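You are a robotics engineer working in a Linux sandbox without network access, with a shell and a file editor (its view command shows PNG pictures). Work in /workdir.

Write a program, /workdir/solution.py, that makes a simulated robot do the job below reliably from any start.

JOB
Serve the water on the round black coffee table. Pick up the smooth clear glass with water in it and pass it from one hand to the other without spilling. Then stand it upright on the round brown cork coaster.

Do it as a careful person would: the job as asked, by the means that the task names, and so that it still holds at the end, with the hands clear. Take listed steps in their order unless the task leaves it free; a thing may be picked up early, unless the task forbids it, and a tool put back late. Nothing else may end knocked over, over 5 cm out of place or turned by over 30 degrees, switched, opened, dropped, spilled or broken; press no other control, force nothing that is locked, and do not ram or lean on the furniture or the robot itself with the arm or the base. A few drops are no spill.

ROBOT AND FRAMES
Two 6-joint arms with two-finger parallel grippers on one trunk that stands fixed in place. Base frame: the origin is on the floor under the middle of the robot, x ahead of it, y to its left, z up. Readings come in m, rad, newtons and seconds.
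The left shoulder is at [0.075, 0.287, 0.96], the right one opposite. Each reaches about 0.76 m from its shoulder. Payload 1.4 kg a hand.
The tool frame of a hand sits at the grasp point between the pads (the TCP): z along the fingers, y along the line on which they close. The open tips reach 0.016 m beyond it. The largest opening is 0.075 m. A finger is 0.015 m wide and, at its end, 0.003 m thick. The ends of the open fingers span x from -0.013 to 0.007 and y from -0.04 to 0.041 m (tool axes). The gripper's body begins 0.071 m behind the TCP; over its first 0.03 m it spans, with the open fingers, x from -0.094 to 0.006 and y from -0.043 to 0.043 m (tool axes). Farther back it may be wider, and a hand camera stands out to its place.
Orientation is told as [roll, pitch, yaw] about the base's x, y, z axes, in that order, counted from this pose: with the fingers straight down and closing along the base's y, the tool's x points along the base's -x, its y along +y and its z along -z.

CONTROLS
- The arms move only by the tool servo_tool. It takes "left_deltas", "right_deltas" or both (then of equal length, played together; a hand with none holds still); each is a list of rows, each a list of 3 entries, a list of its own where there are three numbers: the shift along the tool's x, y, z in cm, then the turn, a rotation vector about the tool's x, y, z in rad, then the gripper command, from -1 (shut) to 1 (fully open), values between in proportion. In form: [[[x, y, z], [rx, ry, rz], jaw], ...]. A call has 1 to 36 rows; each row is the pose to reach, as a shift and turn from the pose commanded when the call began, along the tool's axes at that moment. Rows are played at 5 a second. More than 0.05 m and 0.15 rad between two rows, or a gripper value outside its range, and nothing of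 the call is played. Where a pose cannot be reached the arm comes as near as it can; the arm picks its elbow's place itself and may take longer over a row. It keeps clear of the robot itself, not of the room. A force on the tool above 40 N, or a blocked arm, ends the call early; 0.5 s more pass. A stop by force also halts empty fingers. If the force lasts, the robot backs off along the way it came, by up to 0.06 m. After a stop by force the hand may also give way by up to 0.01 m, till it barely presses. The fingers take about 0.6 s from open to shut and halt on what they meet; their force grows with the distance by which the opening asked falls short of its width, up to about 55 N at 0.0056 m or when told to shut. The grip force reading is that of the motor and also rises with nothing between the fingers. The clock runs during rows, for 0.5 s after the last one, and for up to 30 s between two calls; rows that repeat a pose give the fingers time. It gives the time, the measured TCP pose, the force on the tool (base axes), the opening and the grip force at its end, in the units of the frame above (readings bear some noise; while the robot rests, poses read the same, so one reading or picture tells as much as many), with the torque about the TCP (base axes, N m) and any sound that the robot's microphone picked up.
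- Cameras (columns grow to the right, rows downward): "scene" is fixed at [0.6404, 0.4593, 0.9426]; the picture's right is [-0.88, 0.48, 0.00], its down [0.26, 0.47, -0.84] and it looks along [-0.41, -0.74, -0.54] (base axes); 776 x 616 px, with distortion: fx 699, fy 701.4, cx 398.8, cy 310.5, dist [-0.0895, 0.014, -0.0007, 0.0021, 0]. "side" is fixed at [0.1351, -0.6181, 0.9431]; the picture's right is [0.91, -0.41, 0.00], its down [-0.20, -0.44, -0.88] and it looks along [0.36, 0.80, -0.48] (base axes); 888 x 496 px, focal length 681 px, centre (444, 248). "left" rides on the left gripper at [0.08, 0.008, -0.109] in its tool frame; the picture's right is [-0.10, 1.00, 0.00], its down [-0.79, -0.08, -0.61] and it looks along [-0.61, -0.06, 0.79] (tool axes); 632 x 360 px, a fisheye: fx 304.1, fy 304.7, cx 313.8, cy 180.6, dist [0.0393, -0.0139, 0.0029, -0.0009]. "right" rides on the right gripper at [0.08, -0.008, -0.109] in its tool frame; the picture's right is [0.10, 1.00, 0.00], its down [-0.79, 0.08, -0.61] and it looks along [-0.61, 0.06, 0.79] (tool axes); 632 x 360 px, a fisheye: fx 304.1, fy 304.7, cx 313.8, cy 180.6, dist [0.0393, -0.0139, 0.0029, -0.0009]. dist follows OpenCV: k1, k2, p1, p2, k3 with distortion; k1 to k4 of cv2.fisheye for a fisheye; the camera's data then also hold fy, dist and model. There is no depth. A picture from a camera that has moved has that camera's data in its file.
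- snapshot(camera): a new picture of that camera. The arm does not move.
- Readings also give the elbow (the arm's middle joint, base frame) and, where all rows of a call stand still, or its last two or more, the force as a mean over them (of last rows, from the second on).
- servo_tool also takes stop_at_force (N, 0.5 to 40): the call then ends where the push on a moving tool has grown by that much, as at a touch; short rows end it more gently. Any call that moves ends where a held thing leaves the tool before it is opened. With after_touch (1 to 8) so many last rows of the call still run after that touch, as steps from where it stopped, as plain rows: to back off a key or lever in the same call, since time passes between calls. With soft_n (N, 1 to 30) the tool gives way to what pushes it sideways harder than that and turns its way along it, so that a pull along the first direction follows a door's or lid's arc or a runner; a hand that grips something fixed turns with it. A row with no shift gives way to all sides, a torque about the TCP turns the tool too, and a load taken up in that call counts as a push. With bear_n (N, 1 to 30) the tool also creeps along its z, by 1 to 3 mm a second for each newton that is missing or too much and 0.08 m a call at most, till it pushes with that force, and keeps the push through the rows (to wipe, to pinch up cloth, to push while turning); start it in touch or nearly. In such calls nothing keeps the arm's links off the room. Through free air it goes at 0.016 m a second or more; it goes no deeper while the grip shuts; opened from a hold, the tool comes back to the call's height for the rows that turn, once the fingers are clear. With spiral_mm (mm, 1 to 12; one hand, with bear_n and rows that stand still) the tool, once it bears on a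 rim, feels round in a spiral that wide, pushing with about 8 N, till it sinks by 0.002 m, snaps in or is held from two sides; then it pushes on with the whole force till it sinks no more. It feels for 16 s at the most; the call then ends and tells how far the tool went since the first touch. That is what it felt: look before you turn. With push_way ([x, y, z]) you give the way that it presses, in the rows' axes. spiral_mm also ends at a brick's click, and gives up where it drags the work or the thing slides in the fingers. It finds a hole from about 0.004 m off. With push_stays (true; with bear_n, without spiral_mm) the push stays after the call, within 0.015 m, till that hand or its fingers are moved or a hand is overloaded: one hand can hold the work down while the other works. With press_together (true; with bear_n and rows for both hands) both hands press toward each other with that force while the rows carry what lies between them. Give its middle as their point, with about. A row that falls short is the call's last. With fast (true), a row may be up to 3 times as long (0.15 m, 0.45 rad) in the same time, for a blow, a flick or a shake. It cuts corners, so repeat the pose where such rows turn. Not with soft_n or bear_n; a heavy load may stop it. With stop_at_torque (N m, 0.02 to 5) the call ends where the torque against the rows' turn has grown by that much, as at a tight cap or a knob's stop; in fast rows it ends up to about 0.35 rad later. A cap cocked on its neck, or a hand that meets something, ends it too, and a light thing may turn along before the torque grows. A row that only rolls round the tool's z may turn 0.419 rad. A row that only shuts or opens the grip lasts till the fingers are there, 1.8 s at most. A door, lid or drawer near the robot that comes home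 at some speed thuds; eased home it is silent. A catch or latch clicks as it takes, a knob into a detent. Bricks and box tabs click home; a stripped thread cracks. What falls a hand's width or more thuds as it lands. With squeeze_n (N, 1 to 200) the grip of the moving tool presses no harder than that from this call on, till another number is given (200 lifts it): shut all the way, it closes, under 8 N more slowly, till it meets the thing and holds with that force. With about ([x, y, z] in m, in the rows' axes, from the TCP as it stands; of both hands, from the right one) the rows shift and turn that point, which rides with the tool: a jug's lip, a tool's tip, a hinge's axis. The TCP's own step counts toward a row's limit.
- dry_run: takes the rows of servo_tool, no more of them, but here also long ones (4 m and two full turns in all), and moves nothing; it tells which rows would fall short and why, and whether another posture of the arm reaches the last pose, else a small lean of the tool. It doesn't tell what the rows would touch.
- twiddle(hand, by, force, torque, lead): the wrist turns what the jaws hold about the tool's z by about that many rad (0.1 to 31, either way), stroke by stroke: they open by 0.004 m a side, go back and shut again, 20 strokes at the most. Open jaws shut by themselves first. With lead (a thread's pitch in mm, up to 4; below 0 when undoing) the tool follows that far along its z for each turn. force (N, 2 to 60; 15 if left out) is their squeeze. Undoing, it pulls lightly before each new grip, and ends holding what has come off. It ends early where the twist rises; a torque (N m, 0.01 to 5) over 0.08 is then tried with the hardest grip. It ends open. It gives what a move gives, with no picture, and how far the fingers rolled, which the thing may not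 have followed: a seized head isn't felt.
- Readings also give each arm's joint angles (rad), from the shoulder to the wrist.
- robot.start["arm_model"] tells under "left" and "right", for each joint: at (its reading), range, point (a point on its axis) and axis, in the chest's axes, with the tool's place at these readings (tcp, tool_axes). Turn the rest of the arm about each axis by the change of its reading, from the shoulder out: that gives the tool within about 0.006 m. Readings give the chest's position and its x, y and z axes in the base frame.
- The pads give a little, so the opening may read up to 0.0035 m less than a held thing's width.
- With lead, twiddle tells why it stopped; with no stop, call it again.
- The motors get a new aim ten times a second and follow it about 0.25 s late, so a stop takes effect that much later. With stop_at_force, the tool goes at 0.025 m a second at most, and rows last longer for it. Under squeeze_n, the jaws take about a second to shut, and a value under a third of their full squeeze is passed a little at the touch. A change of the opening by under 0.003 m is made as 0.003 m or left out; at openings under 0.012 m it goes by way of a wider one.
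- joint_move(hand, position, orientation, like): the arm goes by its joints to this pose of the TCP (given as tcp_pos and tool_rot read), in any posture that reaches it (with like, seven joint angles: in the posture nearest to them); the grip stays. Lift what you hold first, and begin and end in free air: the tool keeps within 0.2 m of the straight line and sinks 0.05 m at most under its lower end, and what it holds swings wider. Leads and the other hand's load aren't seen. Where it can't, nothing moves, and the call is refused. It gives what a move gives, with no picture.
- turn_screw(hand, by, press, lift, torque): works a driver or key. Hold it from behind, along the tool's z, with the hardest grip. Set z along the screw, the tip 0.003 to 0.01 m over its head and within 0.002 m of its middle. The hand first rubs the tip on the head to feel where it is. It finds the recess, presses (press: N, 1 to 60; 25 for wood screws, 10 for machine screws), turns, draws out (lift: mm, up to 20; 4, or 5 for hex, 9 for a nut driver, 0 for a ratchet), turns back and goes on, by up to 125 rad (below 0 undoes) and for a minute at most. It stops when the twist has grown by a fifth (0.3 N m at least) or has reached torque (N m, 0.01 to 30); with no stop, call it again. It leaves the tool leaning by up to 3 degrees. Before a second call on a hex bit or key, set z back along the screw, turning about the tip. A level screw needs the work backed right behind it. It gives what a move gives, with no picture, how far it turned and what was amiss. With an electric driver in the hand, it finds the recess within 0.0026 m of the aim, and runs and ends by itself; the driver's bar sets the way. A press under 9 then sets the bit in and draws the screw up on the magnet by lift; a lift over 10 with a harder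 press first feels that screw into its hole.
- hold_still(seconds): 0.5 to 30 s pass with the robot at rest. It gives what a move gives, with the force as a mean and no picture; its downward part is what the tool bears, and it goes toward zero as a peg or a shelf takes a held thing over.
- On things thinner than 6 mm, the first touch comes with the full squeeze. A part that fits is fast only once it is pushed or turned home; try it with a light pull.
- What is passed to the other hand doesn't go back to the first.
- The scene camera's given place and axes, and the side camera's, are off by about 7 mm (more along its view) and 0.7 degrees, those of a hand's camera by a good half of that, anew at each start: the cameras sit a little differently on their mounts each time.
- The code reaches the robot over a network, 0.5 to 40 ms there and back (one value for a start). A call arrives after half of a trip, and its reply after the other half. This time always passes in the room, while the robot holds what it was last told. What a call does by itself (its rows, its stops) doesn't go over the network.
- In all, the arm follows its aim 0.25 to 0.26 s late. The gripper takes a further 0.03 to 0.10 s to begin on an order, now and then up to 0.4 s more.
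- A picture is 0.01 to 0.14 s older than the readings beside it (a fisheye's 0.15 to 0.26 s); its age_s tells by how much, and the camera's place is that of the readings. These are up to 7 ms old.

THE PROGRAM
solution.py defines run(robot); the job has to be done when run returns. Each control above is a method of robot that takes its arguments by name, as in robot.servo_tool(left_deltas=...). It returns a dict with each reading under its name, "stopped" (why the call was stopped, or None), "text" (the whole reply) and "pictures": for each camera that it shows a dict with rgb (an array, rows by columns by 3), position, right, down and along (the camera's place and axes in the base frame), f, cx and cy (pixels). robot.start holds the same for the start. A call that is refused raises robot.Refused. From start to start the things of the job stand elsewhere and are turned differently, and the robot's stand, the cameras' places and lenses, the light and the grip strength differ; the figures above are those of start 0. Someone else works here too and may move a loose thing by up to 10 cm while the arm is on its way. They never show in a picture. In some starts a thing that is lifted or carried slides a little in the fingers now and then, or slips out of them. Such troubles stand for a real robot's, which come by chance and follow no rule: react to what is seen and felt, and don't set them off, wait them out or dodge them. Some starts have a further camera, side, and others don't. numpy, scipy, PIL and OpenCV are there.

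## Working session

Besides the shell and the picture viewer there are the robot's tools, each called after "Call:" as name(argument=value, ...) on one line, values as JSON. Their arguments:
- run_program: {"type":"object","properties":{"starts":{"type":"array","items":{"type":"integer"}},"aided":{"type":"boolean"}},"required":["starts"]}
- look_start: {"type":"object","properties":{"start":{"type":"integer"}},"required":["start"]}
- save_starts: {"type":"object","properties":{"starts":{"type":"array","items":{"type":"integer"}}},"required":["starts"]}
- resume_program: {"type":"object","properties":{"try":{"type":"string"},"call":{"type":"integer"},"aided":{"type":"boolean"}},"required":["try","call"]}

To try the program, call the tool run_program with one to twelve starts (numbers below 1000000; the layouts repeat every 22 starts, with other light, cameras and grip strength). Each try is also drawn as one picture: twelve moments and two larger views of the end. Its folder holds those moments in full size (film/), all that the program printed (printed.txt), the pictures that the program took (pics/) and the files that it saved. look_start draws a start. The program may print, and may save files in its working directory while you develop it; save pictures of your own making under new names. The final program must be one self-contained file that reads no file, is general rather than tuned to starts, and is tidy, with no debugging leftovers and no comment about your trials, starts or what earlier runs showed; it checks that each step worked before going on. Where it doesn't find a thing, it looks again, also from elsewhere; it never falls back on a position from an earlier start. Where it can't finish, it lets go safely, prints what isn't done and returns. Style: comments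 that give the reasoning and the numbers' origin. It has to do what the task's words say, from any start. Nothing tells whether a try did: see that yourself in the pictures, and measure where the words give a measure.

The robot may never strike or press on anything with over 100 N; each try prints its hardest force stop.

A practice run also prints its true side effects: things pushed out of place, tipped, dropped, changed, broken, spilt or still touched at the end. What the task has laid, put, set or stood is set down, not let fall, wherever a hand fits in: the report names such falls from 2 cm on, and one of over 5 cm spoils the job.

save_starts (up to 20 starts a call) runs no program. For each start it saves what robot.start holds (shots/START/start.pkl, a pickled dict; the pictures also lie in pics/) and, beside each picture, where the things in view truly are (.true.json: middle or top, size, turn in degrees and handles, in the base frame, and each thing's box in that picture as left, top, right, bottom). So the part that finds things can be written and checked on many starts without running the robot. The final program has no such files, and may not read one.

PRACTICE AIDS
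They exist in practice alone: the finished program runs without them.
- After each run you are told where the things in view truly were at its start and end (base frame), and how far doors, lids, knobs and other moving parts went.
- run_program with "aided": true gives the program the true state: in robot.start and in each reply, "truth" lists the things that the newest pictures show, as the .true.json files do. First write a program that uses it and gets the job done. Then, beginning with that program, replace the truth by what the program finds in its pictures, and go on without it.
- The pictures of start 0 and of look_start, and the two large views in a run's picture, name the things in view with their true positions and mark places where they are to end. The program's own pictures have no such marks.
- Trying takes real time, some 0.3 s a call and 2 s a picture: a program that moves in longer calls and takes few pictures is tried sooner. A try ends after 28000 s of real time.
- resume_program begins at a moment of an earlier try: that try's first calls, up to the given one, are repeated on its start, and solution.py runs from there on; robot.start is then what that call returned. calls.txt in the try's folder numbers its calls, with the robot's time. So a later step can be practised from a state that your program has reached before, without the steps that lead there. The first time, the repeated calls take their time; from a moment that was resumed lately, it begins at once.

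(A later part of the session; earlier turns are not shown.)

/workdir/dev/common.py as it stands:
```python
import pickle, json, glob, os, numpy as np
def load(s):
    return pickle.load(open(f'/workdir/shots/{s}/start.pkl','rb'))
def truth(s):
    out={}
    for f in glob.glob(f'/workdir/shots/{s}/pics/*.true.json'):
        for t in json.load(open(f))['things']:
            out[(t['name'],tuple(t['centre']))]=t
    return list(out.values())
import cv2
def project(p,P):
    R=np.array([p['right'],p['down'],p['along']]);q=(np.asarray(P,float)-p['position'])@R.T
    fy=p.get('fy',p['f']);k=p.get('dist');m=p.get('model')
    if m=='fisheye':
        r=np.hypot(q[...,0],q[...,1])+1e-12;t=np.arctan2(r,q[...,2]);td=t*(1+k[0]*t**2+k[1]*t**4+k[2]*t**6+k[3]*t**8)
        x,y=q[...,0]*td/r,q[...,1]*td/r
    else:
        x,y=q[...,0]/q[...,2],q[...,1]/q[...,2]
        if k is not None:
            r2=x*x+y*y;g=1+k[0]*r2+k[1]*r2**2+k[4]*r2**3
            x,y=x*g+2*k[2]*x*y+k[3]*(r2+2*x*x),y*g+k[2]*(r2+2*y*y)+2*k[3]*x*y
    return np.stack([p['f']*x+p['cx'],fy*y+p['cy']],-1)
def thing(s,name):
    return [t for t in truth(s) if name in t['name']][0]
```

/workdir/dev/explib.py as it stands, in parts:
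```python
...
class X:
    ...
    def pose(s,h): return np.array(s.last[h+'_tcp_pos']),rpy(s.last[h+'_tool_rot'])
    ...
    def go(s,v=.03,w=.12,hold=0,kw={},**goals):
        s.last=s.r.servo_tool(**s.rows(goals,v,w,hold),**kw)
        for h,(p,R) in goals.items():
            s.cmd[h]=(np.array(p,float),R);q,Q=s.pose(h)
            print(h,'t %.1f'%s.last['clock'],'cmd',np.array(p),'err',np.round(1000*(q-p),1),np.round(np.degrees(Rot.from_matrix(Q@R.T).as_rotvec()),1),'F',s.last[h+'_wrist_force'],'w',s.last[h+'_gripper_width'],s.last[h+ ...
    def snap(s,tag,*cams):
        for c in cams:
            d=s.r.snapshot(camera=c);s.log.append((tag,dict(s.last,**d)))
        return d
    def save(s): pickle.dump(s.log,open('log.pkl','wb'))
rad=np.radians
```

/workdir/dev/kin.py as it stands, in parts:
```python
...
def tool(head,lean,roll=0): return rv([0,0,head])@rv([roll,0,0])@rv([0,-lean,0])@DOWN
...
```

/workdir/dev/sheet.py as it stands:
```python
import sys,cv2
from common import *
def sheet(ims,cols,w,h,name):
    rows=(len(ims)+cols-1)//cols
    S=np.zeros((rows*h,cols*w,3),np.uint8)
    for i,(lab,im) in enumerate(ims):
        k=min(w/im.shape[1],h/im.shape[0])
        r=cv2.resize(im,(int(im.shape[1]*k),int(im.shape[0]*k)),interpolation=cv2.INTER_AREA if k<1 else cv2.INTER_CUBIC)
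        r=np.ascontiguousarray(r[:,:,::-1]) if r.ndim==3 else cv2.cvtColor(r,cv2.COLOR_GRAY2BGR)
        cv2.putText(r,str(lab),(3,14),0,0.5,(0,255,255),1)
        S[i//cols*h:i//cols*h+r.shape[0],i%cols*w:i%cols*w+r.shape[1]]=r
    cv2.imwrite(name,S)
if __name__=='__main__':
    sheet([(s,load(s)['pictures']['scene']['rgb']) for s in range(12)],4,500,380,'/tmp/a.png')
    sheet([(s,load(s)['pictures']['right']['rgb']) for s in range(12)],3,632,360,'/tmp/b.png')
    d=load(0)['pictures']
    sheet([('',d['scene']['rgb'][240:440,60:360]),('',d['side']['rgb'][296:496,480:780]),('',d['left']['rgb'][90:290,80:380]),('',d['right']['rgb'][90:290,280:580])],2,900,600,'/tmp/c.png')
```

View /tmp/a.png

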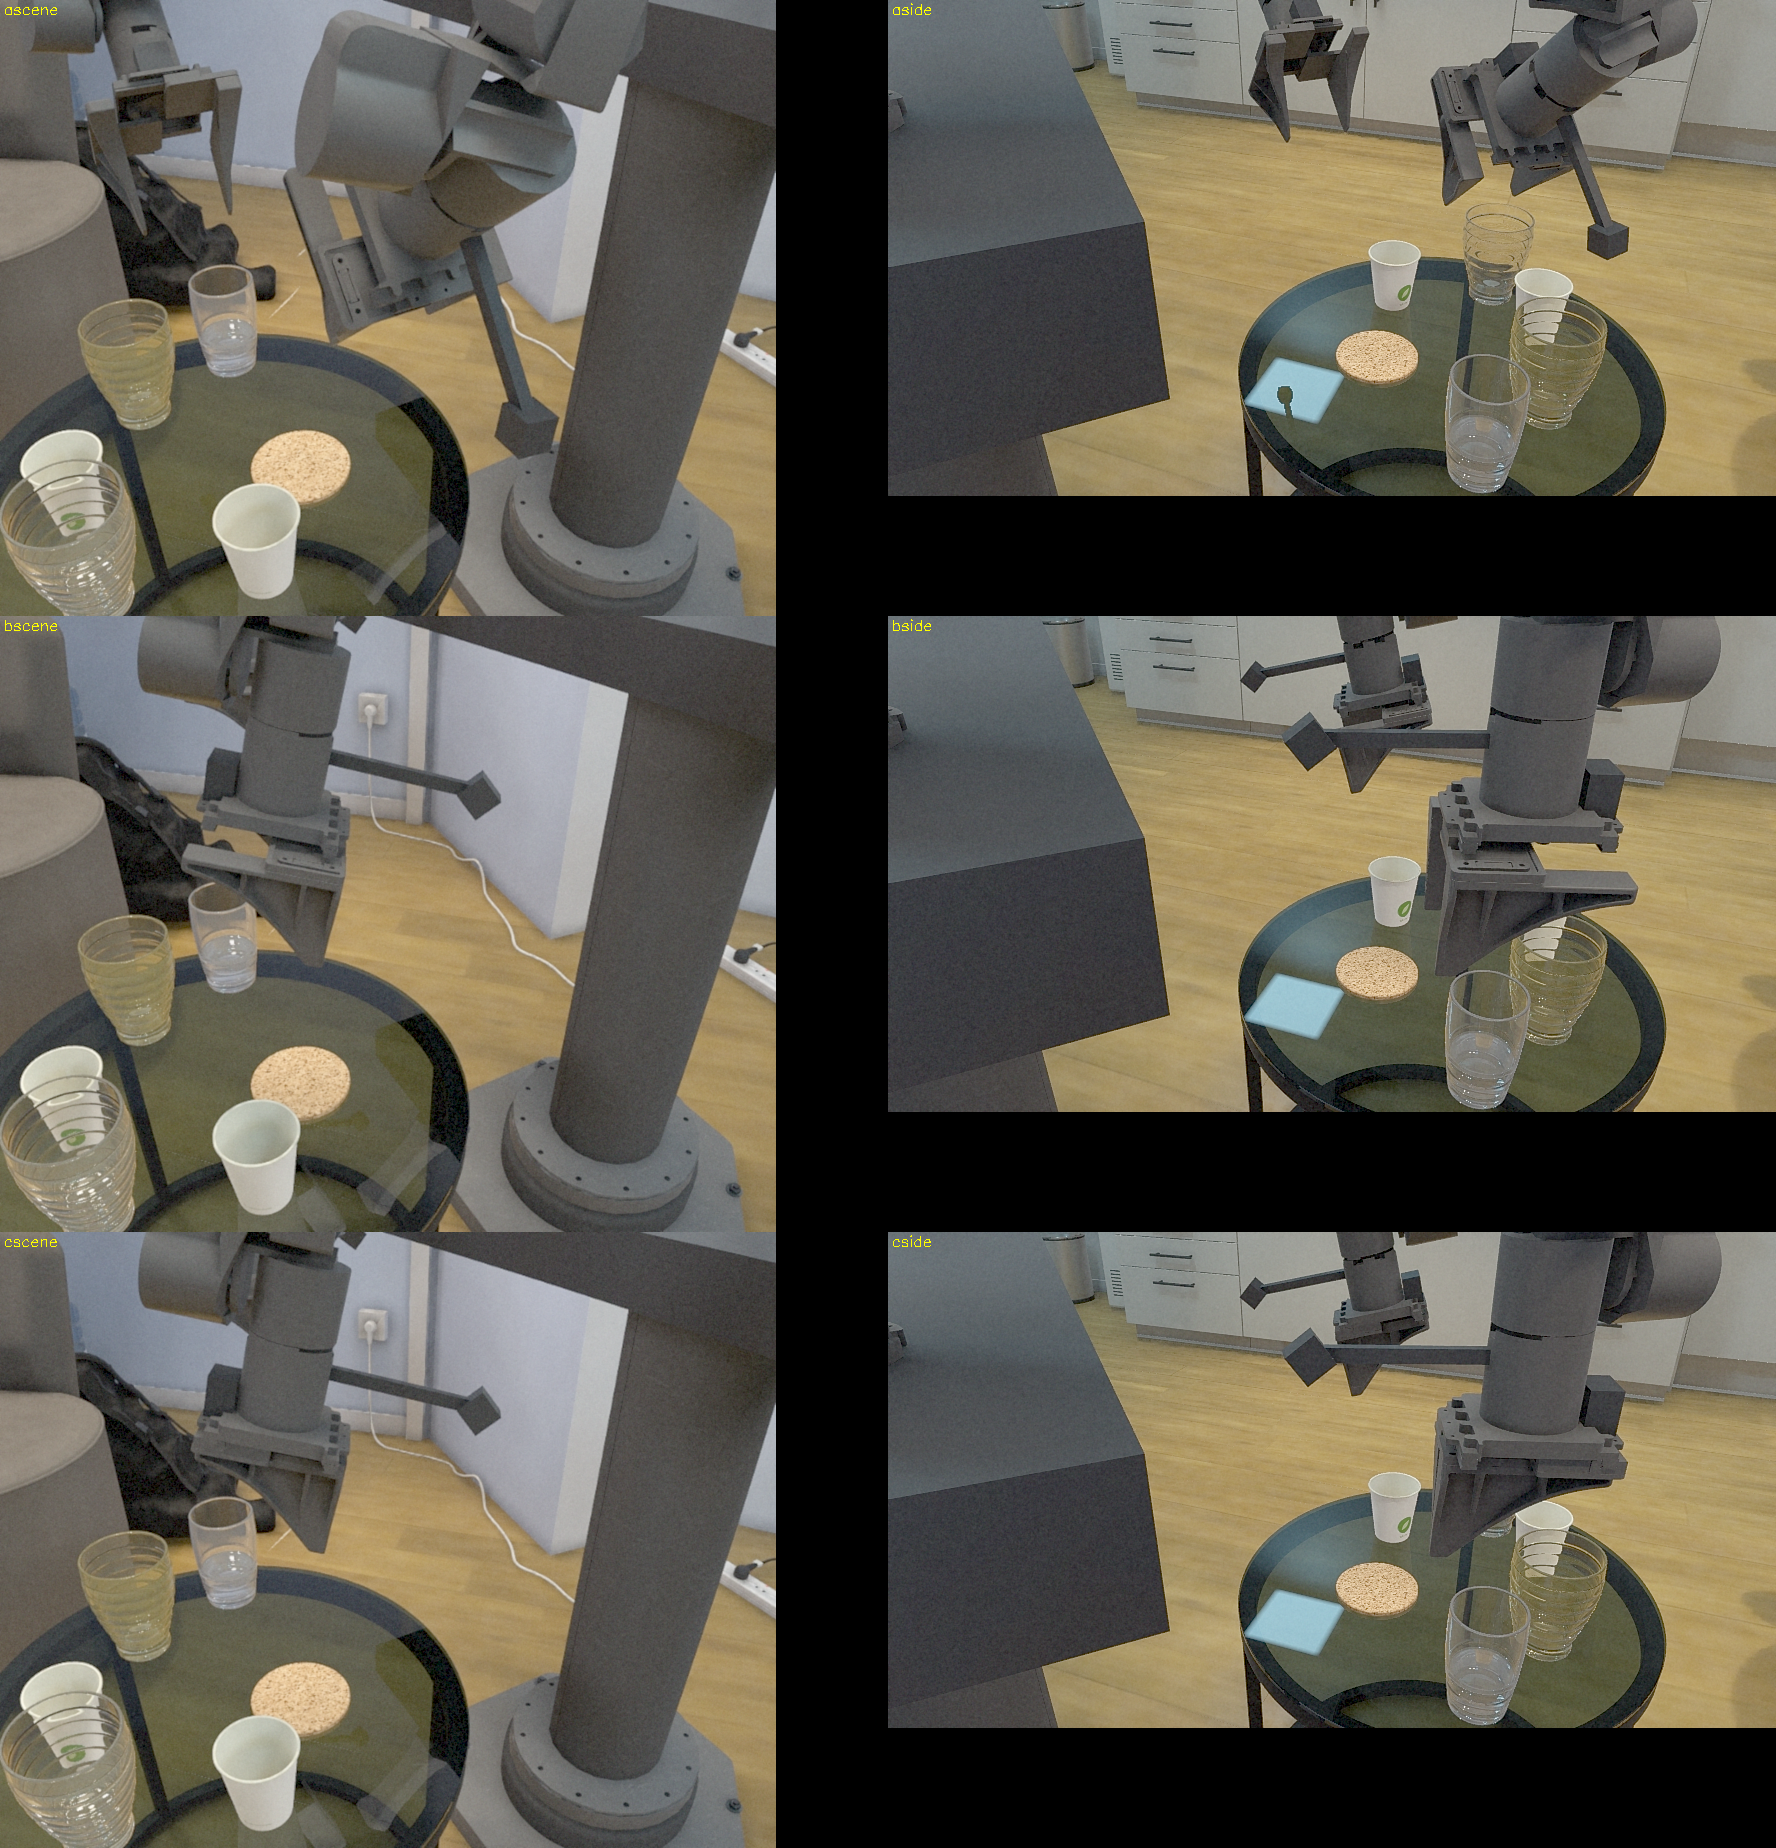

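View /tmp/b.png

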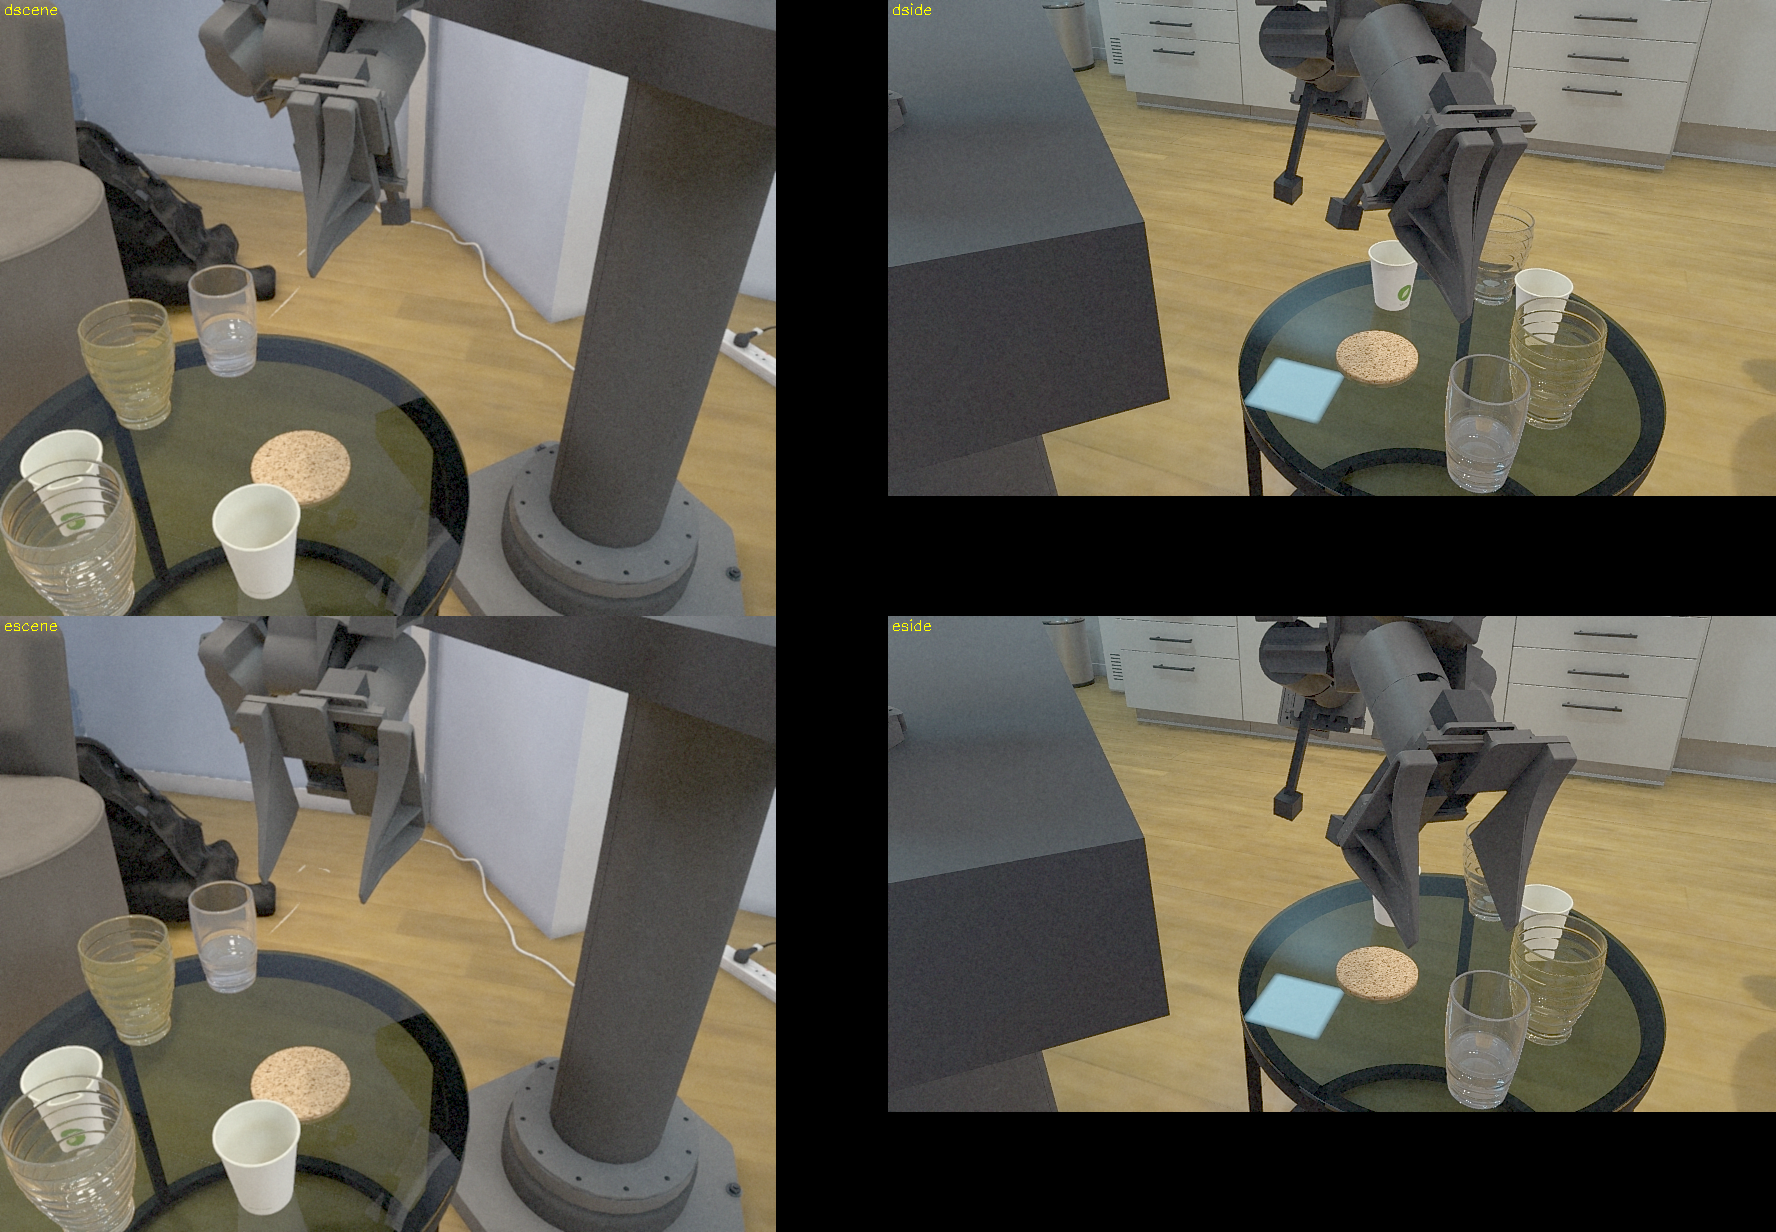

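```bash
cd /workdir/dev; cat > e2.py <<'EOF'
def G(d,n='clear'):
    t=[t for t in d['truth'] if n in t['name']]
    return t[0] if t else None
def run(robot):
    x=X(robot)
    def rep(tag,*cams):
        d=x.snap(tag,*cams) if cams else x.last
        g=G(d);print('   ',tag,g and (g['centre'],g['tilt'],g['yaw'],g['foot_top_z']));return g
    g=np.array(G(robot.start)['centre']);c=np.array(G(robot.start,'coaster')['centre'])
    Z=np.array([0,0,1.]);th=rad(50)
    def pinch(c,az,z): return np.array([c[0]+.035*np.sin(az),c[1]-.035*np.cos(az),z])
    az=np.arctan2(g[1]+.3,g[0]-.06);R=tool(az,th);p=pinch(g,az,.543-.010)
    x.jaw=dict(left=0,right=0)
    x.go(right=(p+.07*Z,R),left=([.40,.16,.70],tool(rad(-90),th)))
    rep('hover','right')
    x.go(right=(p,R),v=.01);x.go(right=(2*p-x.pose('right')[0],R));p=x.cmd['right'][0]
    rep('down','right','scene')
    x.jaw['right']=-1;x.go(right=(p,R),hold=2)
    rep('shut','right','scene')
    x.go(right=(p+.06*Z,R),v=.01)
    rep('lift','right','scene')
    h=np.array([.42,-.04,.62])
    x.go(right=(pinch(h,rad(90),.62),tool(rad(90),th)),v=.02,w=.08)
    t=rep('carry','right','scene')
    h=np.array(t['centre']);pr=x.pose('right')[0];pl=np.array([pr[0]-.07,pr[1],pr[2]]);RL=tool(rad(-90),th)
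    x.go(left=(pl+[0,.04,.04],RL),v=.02)
    rep('lhover','left','scene')
    x.go(left=(pl,RL),v=.008)
    rep('ldown','left','right','scene','side')
    x.jaw['left']=-1;x.go(left=(pl,RL),right=x.cmd['right'],hold=2)
    rep('lshut','left')
    x.jaw['right']=0;x.go(left=(pl,RL),right=x.cmd['right'],hold=2)
    rep('ropen','left')
    x.go(right=(x.cmd['right'][0]+[0,-.05,.05],x.cmd['right'][1]),v=.01)
    x.go(right=(x.cmd['right'][0]+[0,-.12,.03],x.cmd['right'][1]),v=.03)
    rep('rgone','left','scene')
    az=np.arctan2(c[1]-.3,c[0]-.06);R=tool(az,th);p=pinch(c,az,.549-.010)
    x.go(left=(p+.04*Z,R),v=.02,w=.08)
    rep('over','left','scene')
    for z in (.02,.01,.005,0,-.005,-.01):
        x.go(left=(p+z*Z,R),v=.004);rep('z')
    x.jaw['left']=0;x.go(left=x.cmd['left'],hold=2);rep('open')
    x.go(left=(p+.1*Z,R),v=.01)
    rep('end','left','scene')
    x.save()
EOF
cat kin.py explib.py e2.py > ../solution.py
```

```text
(no output)
```

Call:
run_program(starts=[0], aided=true)

```text
start 0: the program ran to its end; ended at 39 s after 44 calls; force stops 0; side effects: glass clear tipped; spilled 77 ml or g; glass clear was dropped, not set down; something was spilt; used clear glass was let fall 9 cm into its place; picture: runs/004_start0/film.png
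truly, at the start (base frame, m): used clear glass middle [0.474, -0.224, 0.484], turned -46.0 degrees; coaster middle [0.468, -0.021, 0.428], turned 9.0 degrees; used paper cup middle [0.547, 0.083, 0.464], turned 10.0 degrees; used amber glass middle [0.591, -0.182, 0.486], turned 45.0 degrees; used smoked glass middle [0.681, 0.042, 0.486], turned 45.0 degrees; used paper cup middle [0.678, -0.06, 0.464], turned 165.0 degrees; round coffee table middle [0.546, -0.051, 0.212], turned 45.0 degrees
truly, at the end (base frame, m): used clear glass middle [0.374, -0.136, 0.459], turned -18.0 degrees; coaster middle [0.468, -0.021, 0.428], turned 9.0 degrees; used paper cup middle [0.547, 0.083, 0.464], turned 10.0 degrees; used amber glass middle [0.591, -0.182, 0.486], turned 45.0 degrees; used paper cup middle [0.678, -0.06, 0.464], turned 165.0 degrees; used smoked glass middle [0.681, 0.042, 0.486], turned 45.0 degrees; round coffee table middle [0.546, -0.051, 0.212], turned 45.0 degrees
 0.622])
left t 20.1 cmd [ 0.3847 -0.0467  0.6152] err [ 2.7 -1.3  7.2] [-0.8 -0.4 -0.7] F [-1.8, 1.3, 2.8] w 0.0 42.2 None []
right t 20.1 cmd [ 0.455 -0.04   0.62 ] err [ -1.7 -14.  -12.1] [-3.1 -0.4 -0.9] F [-0.8, -2.0, -1.7] w 0.0081 55.0 None []
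    lshut ([0.419, -0.063, 0.558], 4, 31.0, [0.497, 0.62])
left t 21.5 cmd [ 0.3847 -0.0467  0.6152] err [ 0.8 -1.9  6.9] [-0.9 -0.2 -0.9] F [-1.2, 2.3, 4.0] w 0.0 41.9 None []
right t 21.5 cmd [ 0.455 -0.04   0.62 ] err [ 0.9 -9.7 -8.1] [-1.7  0.  -1.2] F [1.7, -1.2, -2.3] w 0.0371 0.0 None []
    ropen ([0.374, -0.136, 0.459], 85, -18.0, [0.405, 0.514])
right t 23.7 cmd [ 0.455 -0.09   0.67 ] err [-1.8  0.4 -5.6] [-0.5  0.4 -0.1] F [3.2, 2.1, -5.1] w 0.0371 0.1 None []
right t 25.2 cmd [ 0.455 -0.21   0.7  ] err [-6.7 -2.3 -7.7] [-0.6  1.5 -0. ] F [-0.7, 0.7, -2.5] w 0.0371 0.1 None []
    rgone ([0.374, -0.136, 0.459], 85, -18.0, [0.405, 0.514])
left t 28.2 cmd [ 0.4464 -0.0485  0.579 ] err [ 3.1 -1.6  5.6] [-0.3 -0.6 -0.3] F [-1.1, 2.1, 4.3] w 0.0 42.5 None []
    over ([0.374, -0.136, 0.459], 85, -18.0, [0.405, 0.514])
left t 30.1 cmd [ 0.4464 -0.0485  0.559 ] err [ 1.2 -0.4  4.3] [ 0.1 -0.1 -0.4] F [-2.9, 2.3, 5.1] w 0.0 42.7 None []
    z ([0.374, -0.136, 0.459], 85, -18.0, [0.405, 0.514])
left t 31.2 cmd [ 0.4464 -0.0485  0.549 ] err [ 1.2 -0.8  4.2] [ 0.1 -0.1 -0.4] F [-1.7, 1.7, 3.0] w 0.0 42.9 None []
    z ([0.374, -0.136, 0.459], 85, -18.0, [0.405, 0.514])
left t 32.2 cmd [ 0.4464 -0.0485  0.544 ] err [ 0.6 -0.1  4.2] [ 0.2 -0.1 -0.3] F [-0.9, 1.8, 2.0] w 0.0 41.9 None []
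    z ([0.374, -0.136, 0.459], 85, -18.0, [0.405, 0.514])
left t 33.1 cmd [ 0.4464 -0.0485  0.539 ] err [ 1.2 -0.8  4.2] [ 0.1 -0.1 -0.4] F [-2.4, 2.3, 5.0] w 0.0 41.8 None []
    z ([0.374, -0.136, 0.459], 85, -18.0, [0.405, 0.514])
left t 34.0 cmd [ 0.4464 -0.0485  0.534 ] err [0.8 0.1 4.4] [ 0.2 -0.  -0.4] F [-2.4, 1.9, 5.2] w 0.0 42.3 None []
    z ([0.374, -0.136, 0.459], 85, -18.0, [0.405, 0.514])
left t 35.0 cmd [ 0.4464 -0.0485  0.529 ] err [ 0.5 -0.4  4. ] [ 0.1 -0.1 -0.4] F [-2.5, 2.8, 5.9] w 0.0 41.8 None []
    z ([0.374, -0.136, 0.459], 85, -18.0, [0.405, 0.514])
left t 36.5 cmd [ 0.4464 -0.0485  0.529 ] err [ 1.7 -0.9  4.4] [ 0.  -0.3 -0.2] F [-0.1, 0.2, 2.1] w 0.038 0.1 None []
    open ([0.374, -0.136, 0.459], 85, -18.0, [0.405, 0.514])
left t 39.3 cmd [ 0.4464 -0.0485  0.639 ] err [-0.5  2.7 -4.4] [ 0.3 -0.1 -0.1] F [2.7, -1.5, -5.2] w 0.038 0.2 None []
    end ([0.374, -0.136, 0.459], 85, -18.0, [0.405, 0.514])
```

```bash
cd /workdir/dev; head -18 ../runs/004_start0/printed.txt; python3 -c "
from sheet import *
L=pickle.load(open('../runs/004_start0/log.pkl','rb'))
ims=[(t+c,(255*(p['rgb']/255)**.65).astype(np.uint8)[:(440 if c=='scene' else 999)]) for t,d in L[1:] for c,p in d['pictures'].items() if t in('hover','down','lift','carry','lhover','ldown')]
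sheet(ims[:1]+ims[1:5]+ims[6:13],3,632,360,'/tmp/a.png')
"
```

```text
right t 3.6 cmd [ 0.4803 -0.2584  0.603 ] err [ 0.9 -1.4  2.8] [ 0.1  0.3 -0.5] F [-0.6, -1.7, 4.6] w 0.038 0.2 None []
left t 3.6 cmd [0.4  0.16 0.7 ] err [ 1.  -0.2  1.2] [ 0.4 -0.3  0.3] F [-2.8, -0.9, 2.8] w 0.038 0.0 None []
    hover ([0.474, -0.224, 0.484], 0, -46.0, [0.425, 0.543])
right t 5.6 cmd [ 0.4803 -0.2584  0.533 ] err [-0.3 -1.3  2.1] [-0.   0.4 -0.4] F [0.3, -1.1, 4.2] w 0.038 0.0 None []
right t 6.3 cmd [ 0.4806 -0.2571  0.5309] err [ 0.7 -1.3  2.9] [-0.   0.2 -0.2] F [-1.1, -0.2, 2.2] w 0.038 0.1 None []
    down ([0.474, -0.224, 0.484], 0, -46.0, [0.425, 0.543])
right t 7.7 cmd [ 0.4806 -0.2571  0.5309] err [ 0.3 -1.6  2.5] [-0.2  0.2  0.2] F [0.1, -0.5, 2.7] w 0.0084 54.8 None []
    shut ([0.475, -0.226, 0.485], 3, -47.0, [0.424, 0.546])
right t 9.6 cmd [ 0.4806 -0.2571  0.5909] err [-15.6  -3.2 -15. ] [-0.6  3.5  0.2] F [-0.9, -1.0, -7.5] w 0.0084 54.8 None []
    lift ([0.454, -0.228, 0.527], 4, -47.0, [0.465, 0.59])
right t 13.8 cmd [ 0.455 -0.04   0.62 ] err [-0.3 -6.7 -4.8] [-1.5 -0.2 -0.7] F [-3.9, -1.7, 1.2] w 0.0084 55.1 None []
    carry ([0.421, -0.055, 0.567], 4, 32.0, [0.505, 0.629])
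left t 16.3 cmd [ 0.3847 -0.0067  0.6552] err [-1.1  0.7  2.4] [-0.3  0.  -0. ] F [-1.7, 2.1, 4.6] w 0.038 0.1 None []
    lhover ([0.42, -0.055, 0.567], 4, 32.0, [0.505, 0.629])
left t 18.5 cmd [ 0.3847 -0.0467  0.6152] err [6.  4.1 9.3] [-1.1 -0.5  0.3] F [-3.8, 6.6, 6.0] w 0.0377 0.0 None []
    ldown ([0.427, -0.072, 0.559], 5, 30.0, [0.496, 0.622])
left t 20.1 cmd [ 0.3847 -0.0467  0.6152] err [ 2.7 -1.3  7.2] [-0.8 -0.4 -0.7] F [-1.8, 1.3, 2.8] w 0.0 42.2 None []
right t 20.1 cmd [ 0.455 -0.04   0.62 ] err [ -1.7 -14.  -12.1] [-3.1 -0.4 -0.9] F [-0.8, -2.0, -1.7] w 0.0081 55.0 None []
```

View /tmp/a.png

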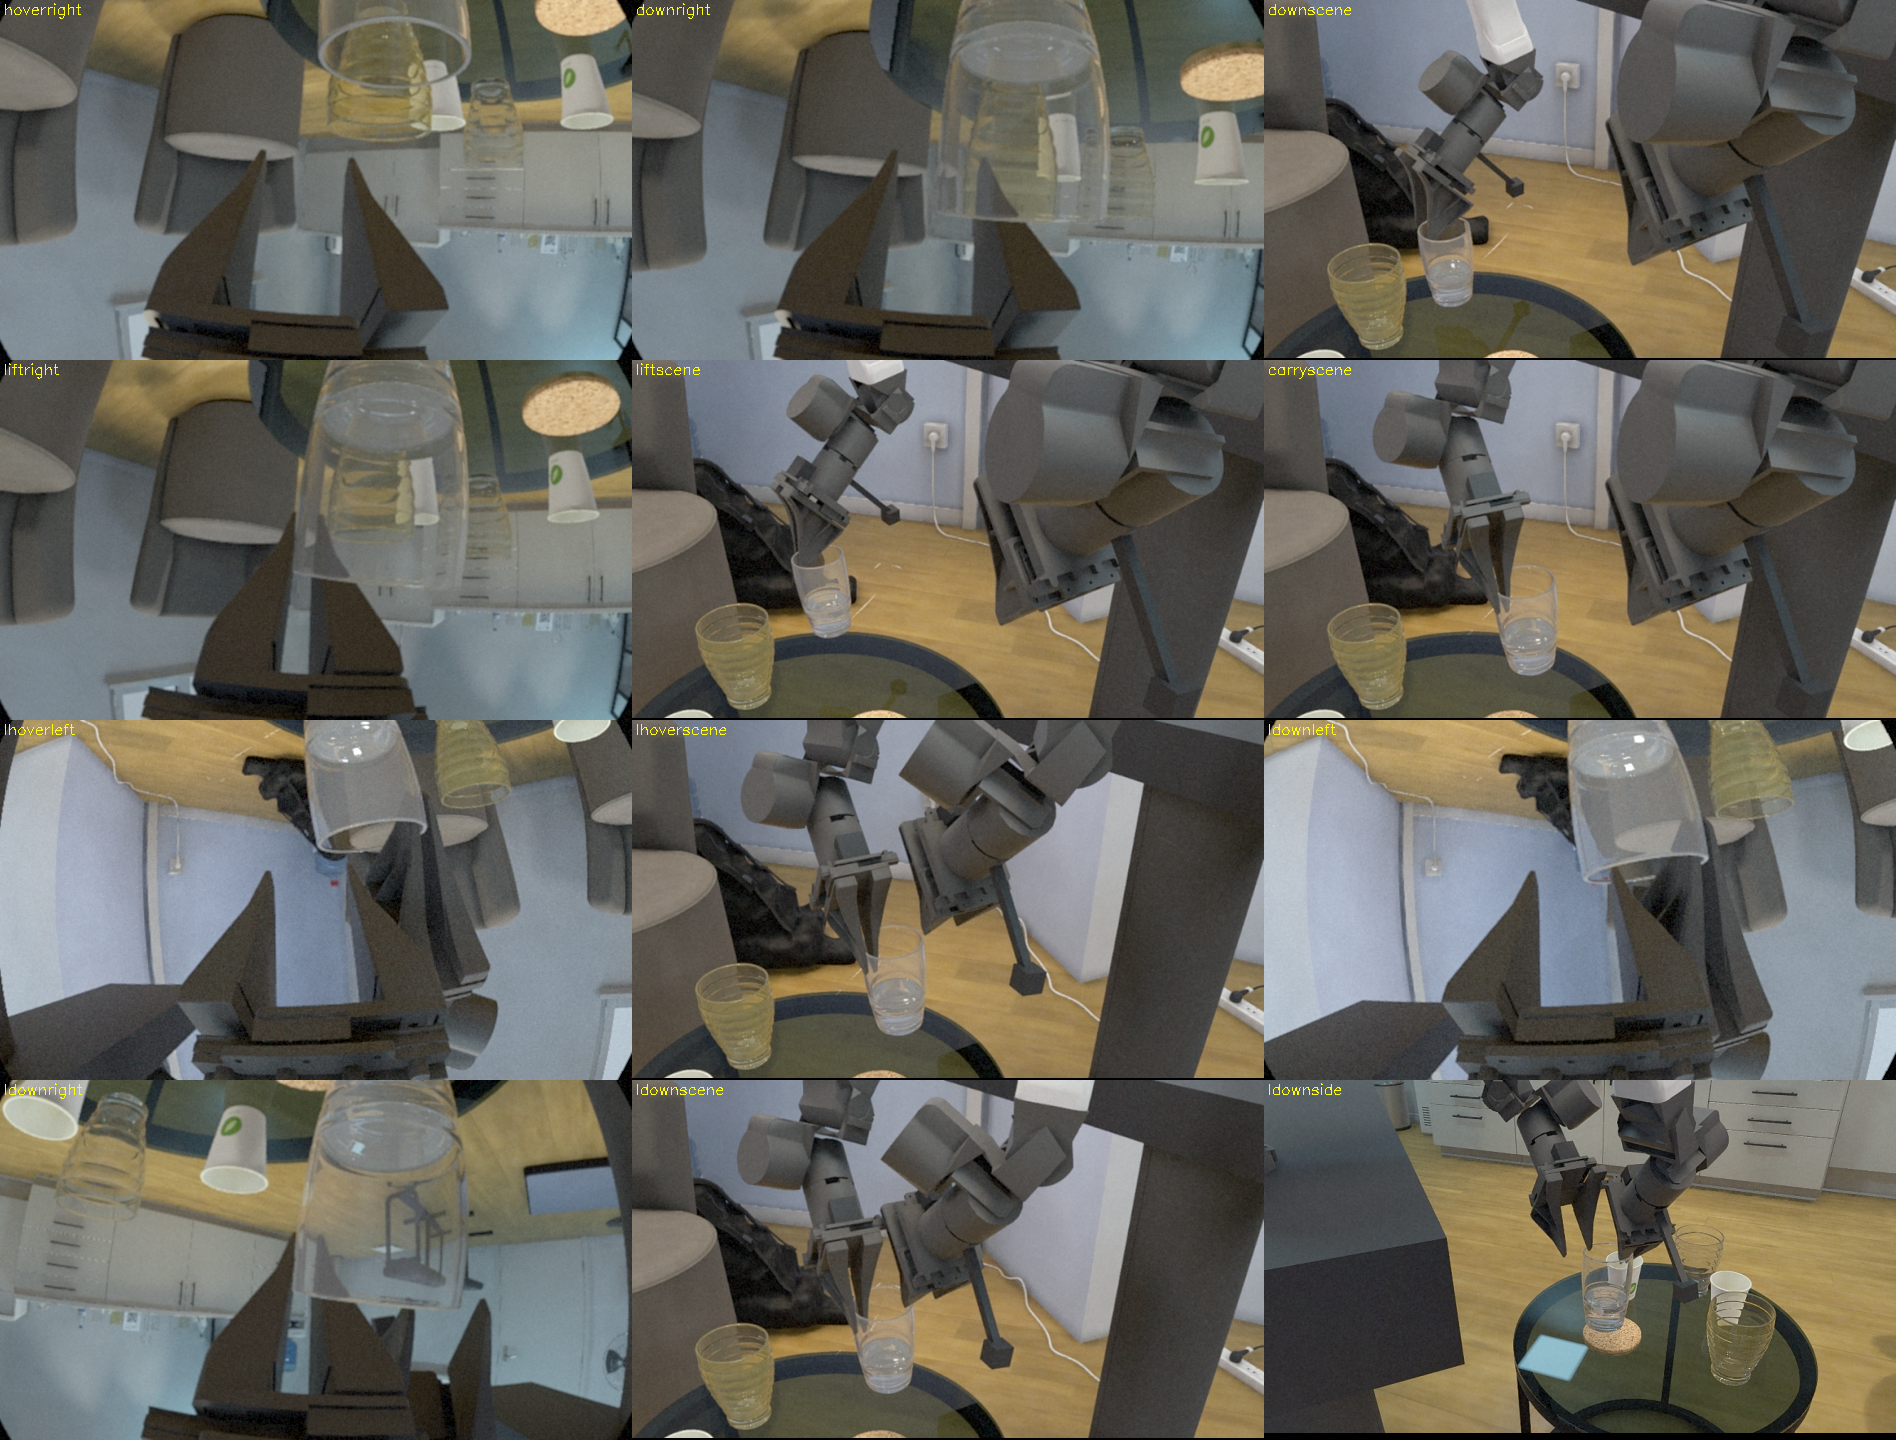

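```bash
cd /workdir/dev; cat > e3.py <<'EOF'
def run(robot):
    x=X(robot)
    x.jaw=dict(left=.3,right=.3)
    T=np.array([t for t in robot.start['truth'] if 'coaster' in t['name']][0]['centre'])
    y0=T[1]-.04
    P=[(.42,.20,.78,30,0),(.36,.25,.74,40,15),(.48,.22,.72,70,10),(.33,.18,.70,10,10),(.42,.16,.70,25,35),(.48,.14,.68,25,58),(.55,.13,.65,25,60),(.50,.13,.64,55,60),
       (.44,.12,.64,90,60),(.36,.12,.70,90,45),(.50,.2,.74,90,30),(.45,.25,.80,50,20),(.40,.17,.66,20,30),(.42,.20,.78,30,0)]
    for i,(px,py,pz,h,l) in enumerate(P):
        x.go(left=([px,y0+py,pz],tool(rad(-h),rad(l))),right=([px,y0-py,pz],tool(rad(h),rad(l))),hold=2)
        x.snap(str(i),'left','right')
        if i==0: x.snap('0','scene')
    x.save()
EOF
cat kin.py explib.py e3.py | sed "s/^            print(h,'t/            0 and print(h,'t/" > ../solution.py
```

```text
(no output)
```

Call:
run_program(starts=[0,3,4,10,14,17], aided=true)

```text
start 0: the program ran to its end; ended at 29 s after 43 calls; force stops 0; side effects: none; picture: runs/005_start0/film.png
truly, at the start (base frame, m): used clear glass middle [0.474, -0.224, 0.484], turned -46.0 degrees; coaster middle [0.468, -0.021, 0.428], turned 9.0 degrees; used paper cup middle [0.547, 0.083, 0.464], turned 10.0 degrees; used amber glass middle [0.591, -0.182, 0.486], turned 45.0 degrees; used smoked glass middle [0.681, 0.042, 0.486], turned 45.0 degrees; used paper cup middle [0.678, -0.06, 0.464], turned 165.0 degrees; round coffee table middle [0.546, -0.051, 0.212], turned 45.0 degrees
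truly, at the end (base frame, m): used clear glass middle [0.474, -0.224, 0.484], turned -46.0 degrees; coaster middle [0.468, -0.021, 0.428], turned 9.0 degrees; used paper cup middle [0.547, 0.083, 0.464], turned 10.0 degrees; used amber glass middle [0.591, -0.182, 0.486], turned 45.0 degrees; used smoked glass middle [0.681, 0.042, 0.486], turned 45.0 degrees

start 3: the program ran to its end; ended at 28 s after 43 calls; force stops 0; side effects: none; picture: runs/005_start3/film.png
truly, at the start (base frame, m): used clear glass middle [0.485, -0.126, 0.484], turned 66.0 degrees; coaster middle [0.438, 0.057, 0.428], turned 126.0 degrees; used amber glass middle [0.635, -0.141, 0.486], turned 45.0 degrees; used paper cup middle [0.591, 0.124, 0.464], turned 10.0 degrees; used smoked glass middle [0.726, 0.082, 0.486], turned 45.0 degrees; used paper cup middle [0.723, -0.019, 0.464], turned 165.0 degrees
truly, at the end (base frame, m): used clear glass middle [0.485, -0.126, 0.484], turned 66.0 degrees; coaster middle [0.438, 0.057, 0.428], turned 126.0 degrees; used amber glass middle [0.635, -0.141, 0.486], turned 45.0 degrees; used paper cup middle [0.591, 0.124, 0.464], turned 10.0 degrees

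start 4: the program ran to its end; ended at 28 s after 43 calls; force stops 0; side effects: none; picture: runs/005_start4/film.png
truly, at the start (base frame, m): used clear glass middle [0.517, -0.09, 0.484], turned 118.0 degrees; coaster middle [0.409, -0.023, 0.428], turned 130.0 degrees; used amber glass middle [0.614, -0.229, 0.486], turned 45.0 degrees; used paper cup middle [0.57, 0.036, 0.464], turned 10.0 degrees; used paper cup middle [0.702, -0.107, 0.464], turned 165.0 degrees; round coffee table middle [0.569, -0.098, 0.212], turned 45.0 degrees; used smoked glass middle [0.705, -0.005, 0.486], turned 45.0 degrees
truly, at the end (base frame, m): used clear glass middle [0.517, -0.09, 0.484], turned 118.0 degrees; coaster middle [0.409, -0.023, 0.428], turned 130.0 degrees; used amber glass middle [0.614, -0.229, 0.486], turned 45.0 degrees; used paper cup middle [0.57, 0.036, 0.464], turned 10.0 degrees; used smoked glass middle [0.705, -0.005, 0.486], turned 45.0 degrees

start 10: the program ran to its end; ended at 28 s after 43 calls; force stops 0; side effects: none; picture: runs/005_start10/film.png
truly, at the start (base frame, m): used clear glass middle [0.376, -0.01, 0.484], turned 155.0 degrees; coaster middle [0.47, 0.085, 0.428], turned 48.0 degrees; used paper cup middle [0.543, 0.172, 0.464], turned 10.0 degrees; used amber glass middle [0.587, -0.093, 0.486], turned 45.0 degrees; used smoked glass middle [0.678, 0.13, 0.486], turned 45.0 degrees; used paper cup middle [0.675, 0.029, 0.464], turned 165.0 degrees; round coffee table middle [0.542, 0.037, 0.212], turned 45.0 degrees
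truly, at the end (base frame, m): used clear glass middle [0.376, -0.01, 0.484], turned 155.0 degrees; coaster middle [0.47, 0.085, 0.428], turned 48.0 degrees; used paper cup middle [0.543, 0.172, 0.464], turned 10.0 degrees; used amber glass middle [0.587, -0.093, 0.486], turned 45.0 degrees; used smoked glass middle [0.678, 0.13, 0.486], turned 45.0 degrees; used paper cup middle [0.675, 0.029, 0.464], turned 165.0 degrees

start 14: the program ran to its end; ended at 28 s after 43 calls; force stops 0; side effects: none; picture: runs/005_start14/film.png
truly, at the start (base frame, m): used clear glass middle [0.576, -0.004, 0.484], turned -90.0 degrees; coaster middle [0.42, 0.051, 0.428], turned 48.0 degrees; used paper cup middle [0.596, 0.132, 0.464], turned 10.0 degrees; used amber glass middle [0.639, -0.133, 0.486], turned 45.0 degrees; used smoked glass middle [0.73, 0.091, 0.486], turned 45.0 degrees; used paper cup middle [0.727, -0.011, 0.464], turned 165.0 degrees; round coffee table middle [0.595, -0.002, 0.212], turned 45.0 degrees
truly, at the end (base frame, m): used clear glass middle [0.576, -0.004, 0.484], turned -90.0 degrees; coaster middle [0.42, 0.051, 0.428], turned 48.0 degrees; used paper cup middle [0.596, 0.132, 0.464], turned 10.0 degrees; used amber glass middle [0.639, -0.133, 0.486], turned 45.0 degrees

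start 17: the program ran to its end; ended at 28 s after 43 calls; force stops 0; side effects: none; picture: runs/005_start17/film.png
truly, at the start (base frame, m): used clear glass middle [0.375, -0.036, 0.484], turned -155.0 degrees; coaster middle [0.503, 0.034, 0.428], turned -38.0 degrees; used paper cup middle [0.551, 0.164, 0.464], turned 10.0 degrees; used amber glass middle [0.595, -0.101, 0.486], turned 45.0 degrees; used smoked glass middle [0.686, 0.123, 0.486], turned 45.0 degrees; used paper cup middle [0.683, 0.021, 0.464], turned 165.0 degrees; round coffee table middle [0.55, 0.03, 0.212], turned 45.0 degrees
truly, at the end (base frame, m): used clear glass middle [0.375, -0.036, 0.484], turned -155.0 degrees; coaster middle [0.503, 0.034, 0.428], turned -38.0 degrees; used paper cup middle [0.551, 0.164, 0.464], turned 10.0 degrees; used amber glass middle [0.595, -0.101, 0.486], turned 45.0 degrees; used smoked glass middle [0.686, 0.123, 0.486], turned 45.0 degrees
```

```bash
cd /workdir/dev; cat >> common.py <<'EOF'
def circle(c,r,z,n=120):
    a=np.linspace(0,2*np.pi,n,endpoint=False);return np.c_[c[0]+r*np.cos(a),c[1]+r*np.sin(a),np.full(n,z)]
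def dots(im,uv,col=(255,0,0),k=1):
    for u,v in (np.asarray(uv).reshape(-1,2)+.5)*k-.5:
        if 0<=u<im.shape[1]-1 and 0<=v<im.shape[0]-1: im[int(round(v)),int(round(u))]=col
def bright(im,g=.7): return (255*(im/255)**g).astype(np.uint8)
def all_truth(s):
    out={}
    for k in (s%22,s%22+22,s%22+44,s%22+66):
        for t in truth(k): out[(t['name'],round(t['centre'][0],2),round(t['centre'][1],2))]=t
    return list(out.values())
EOF
python3 -c "
from sheet import *
L=pickle.load(open('../runs/005_start0/log.pkl','rb'))
T=truth(0);ims=[]
for t,d in L[1:]:
  if 'right' in d['pictures']:
    p=d['pictures']['right'];im=bright(p['rgb'])
    for o in T: dots(im,project(p,circle(o['centre'],o['size'][1]/2,o['foot_top_z'][1],int(o['size'][1]*1500))))
    ims.append((t,im))
sheet(ims[:12],3,632,360,'/tmp/a.png')
"
```

```text
(no output)
```

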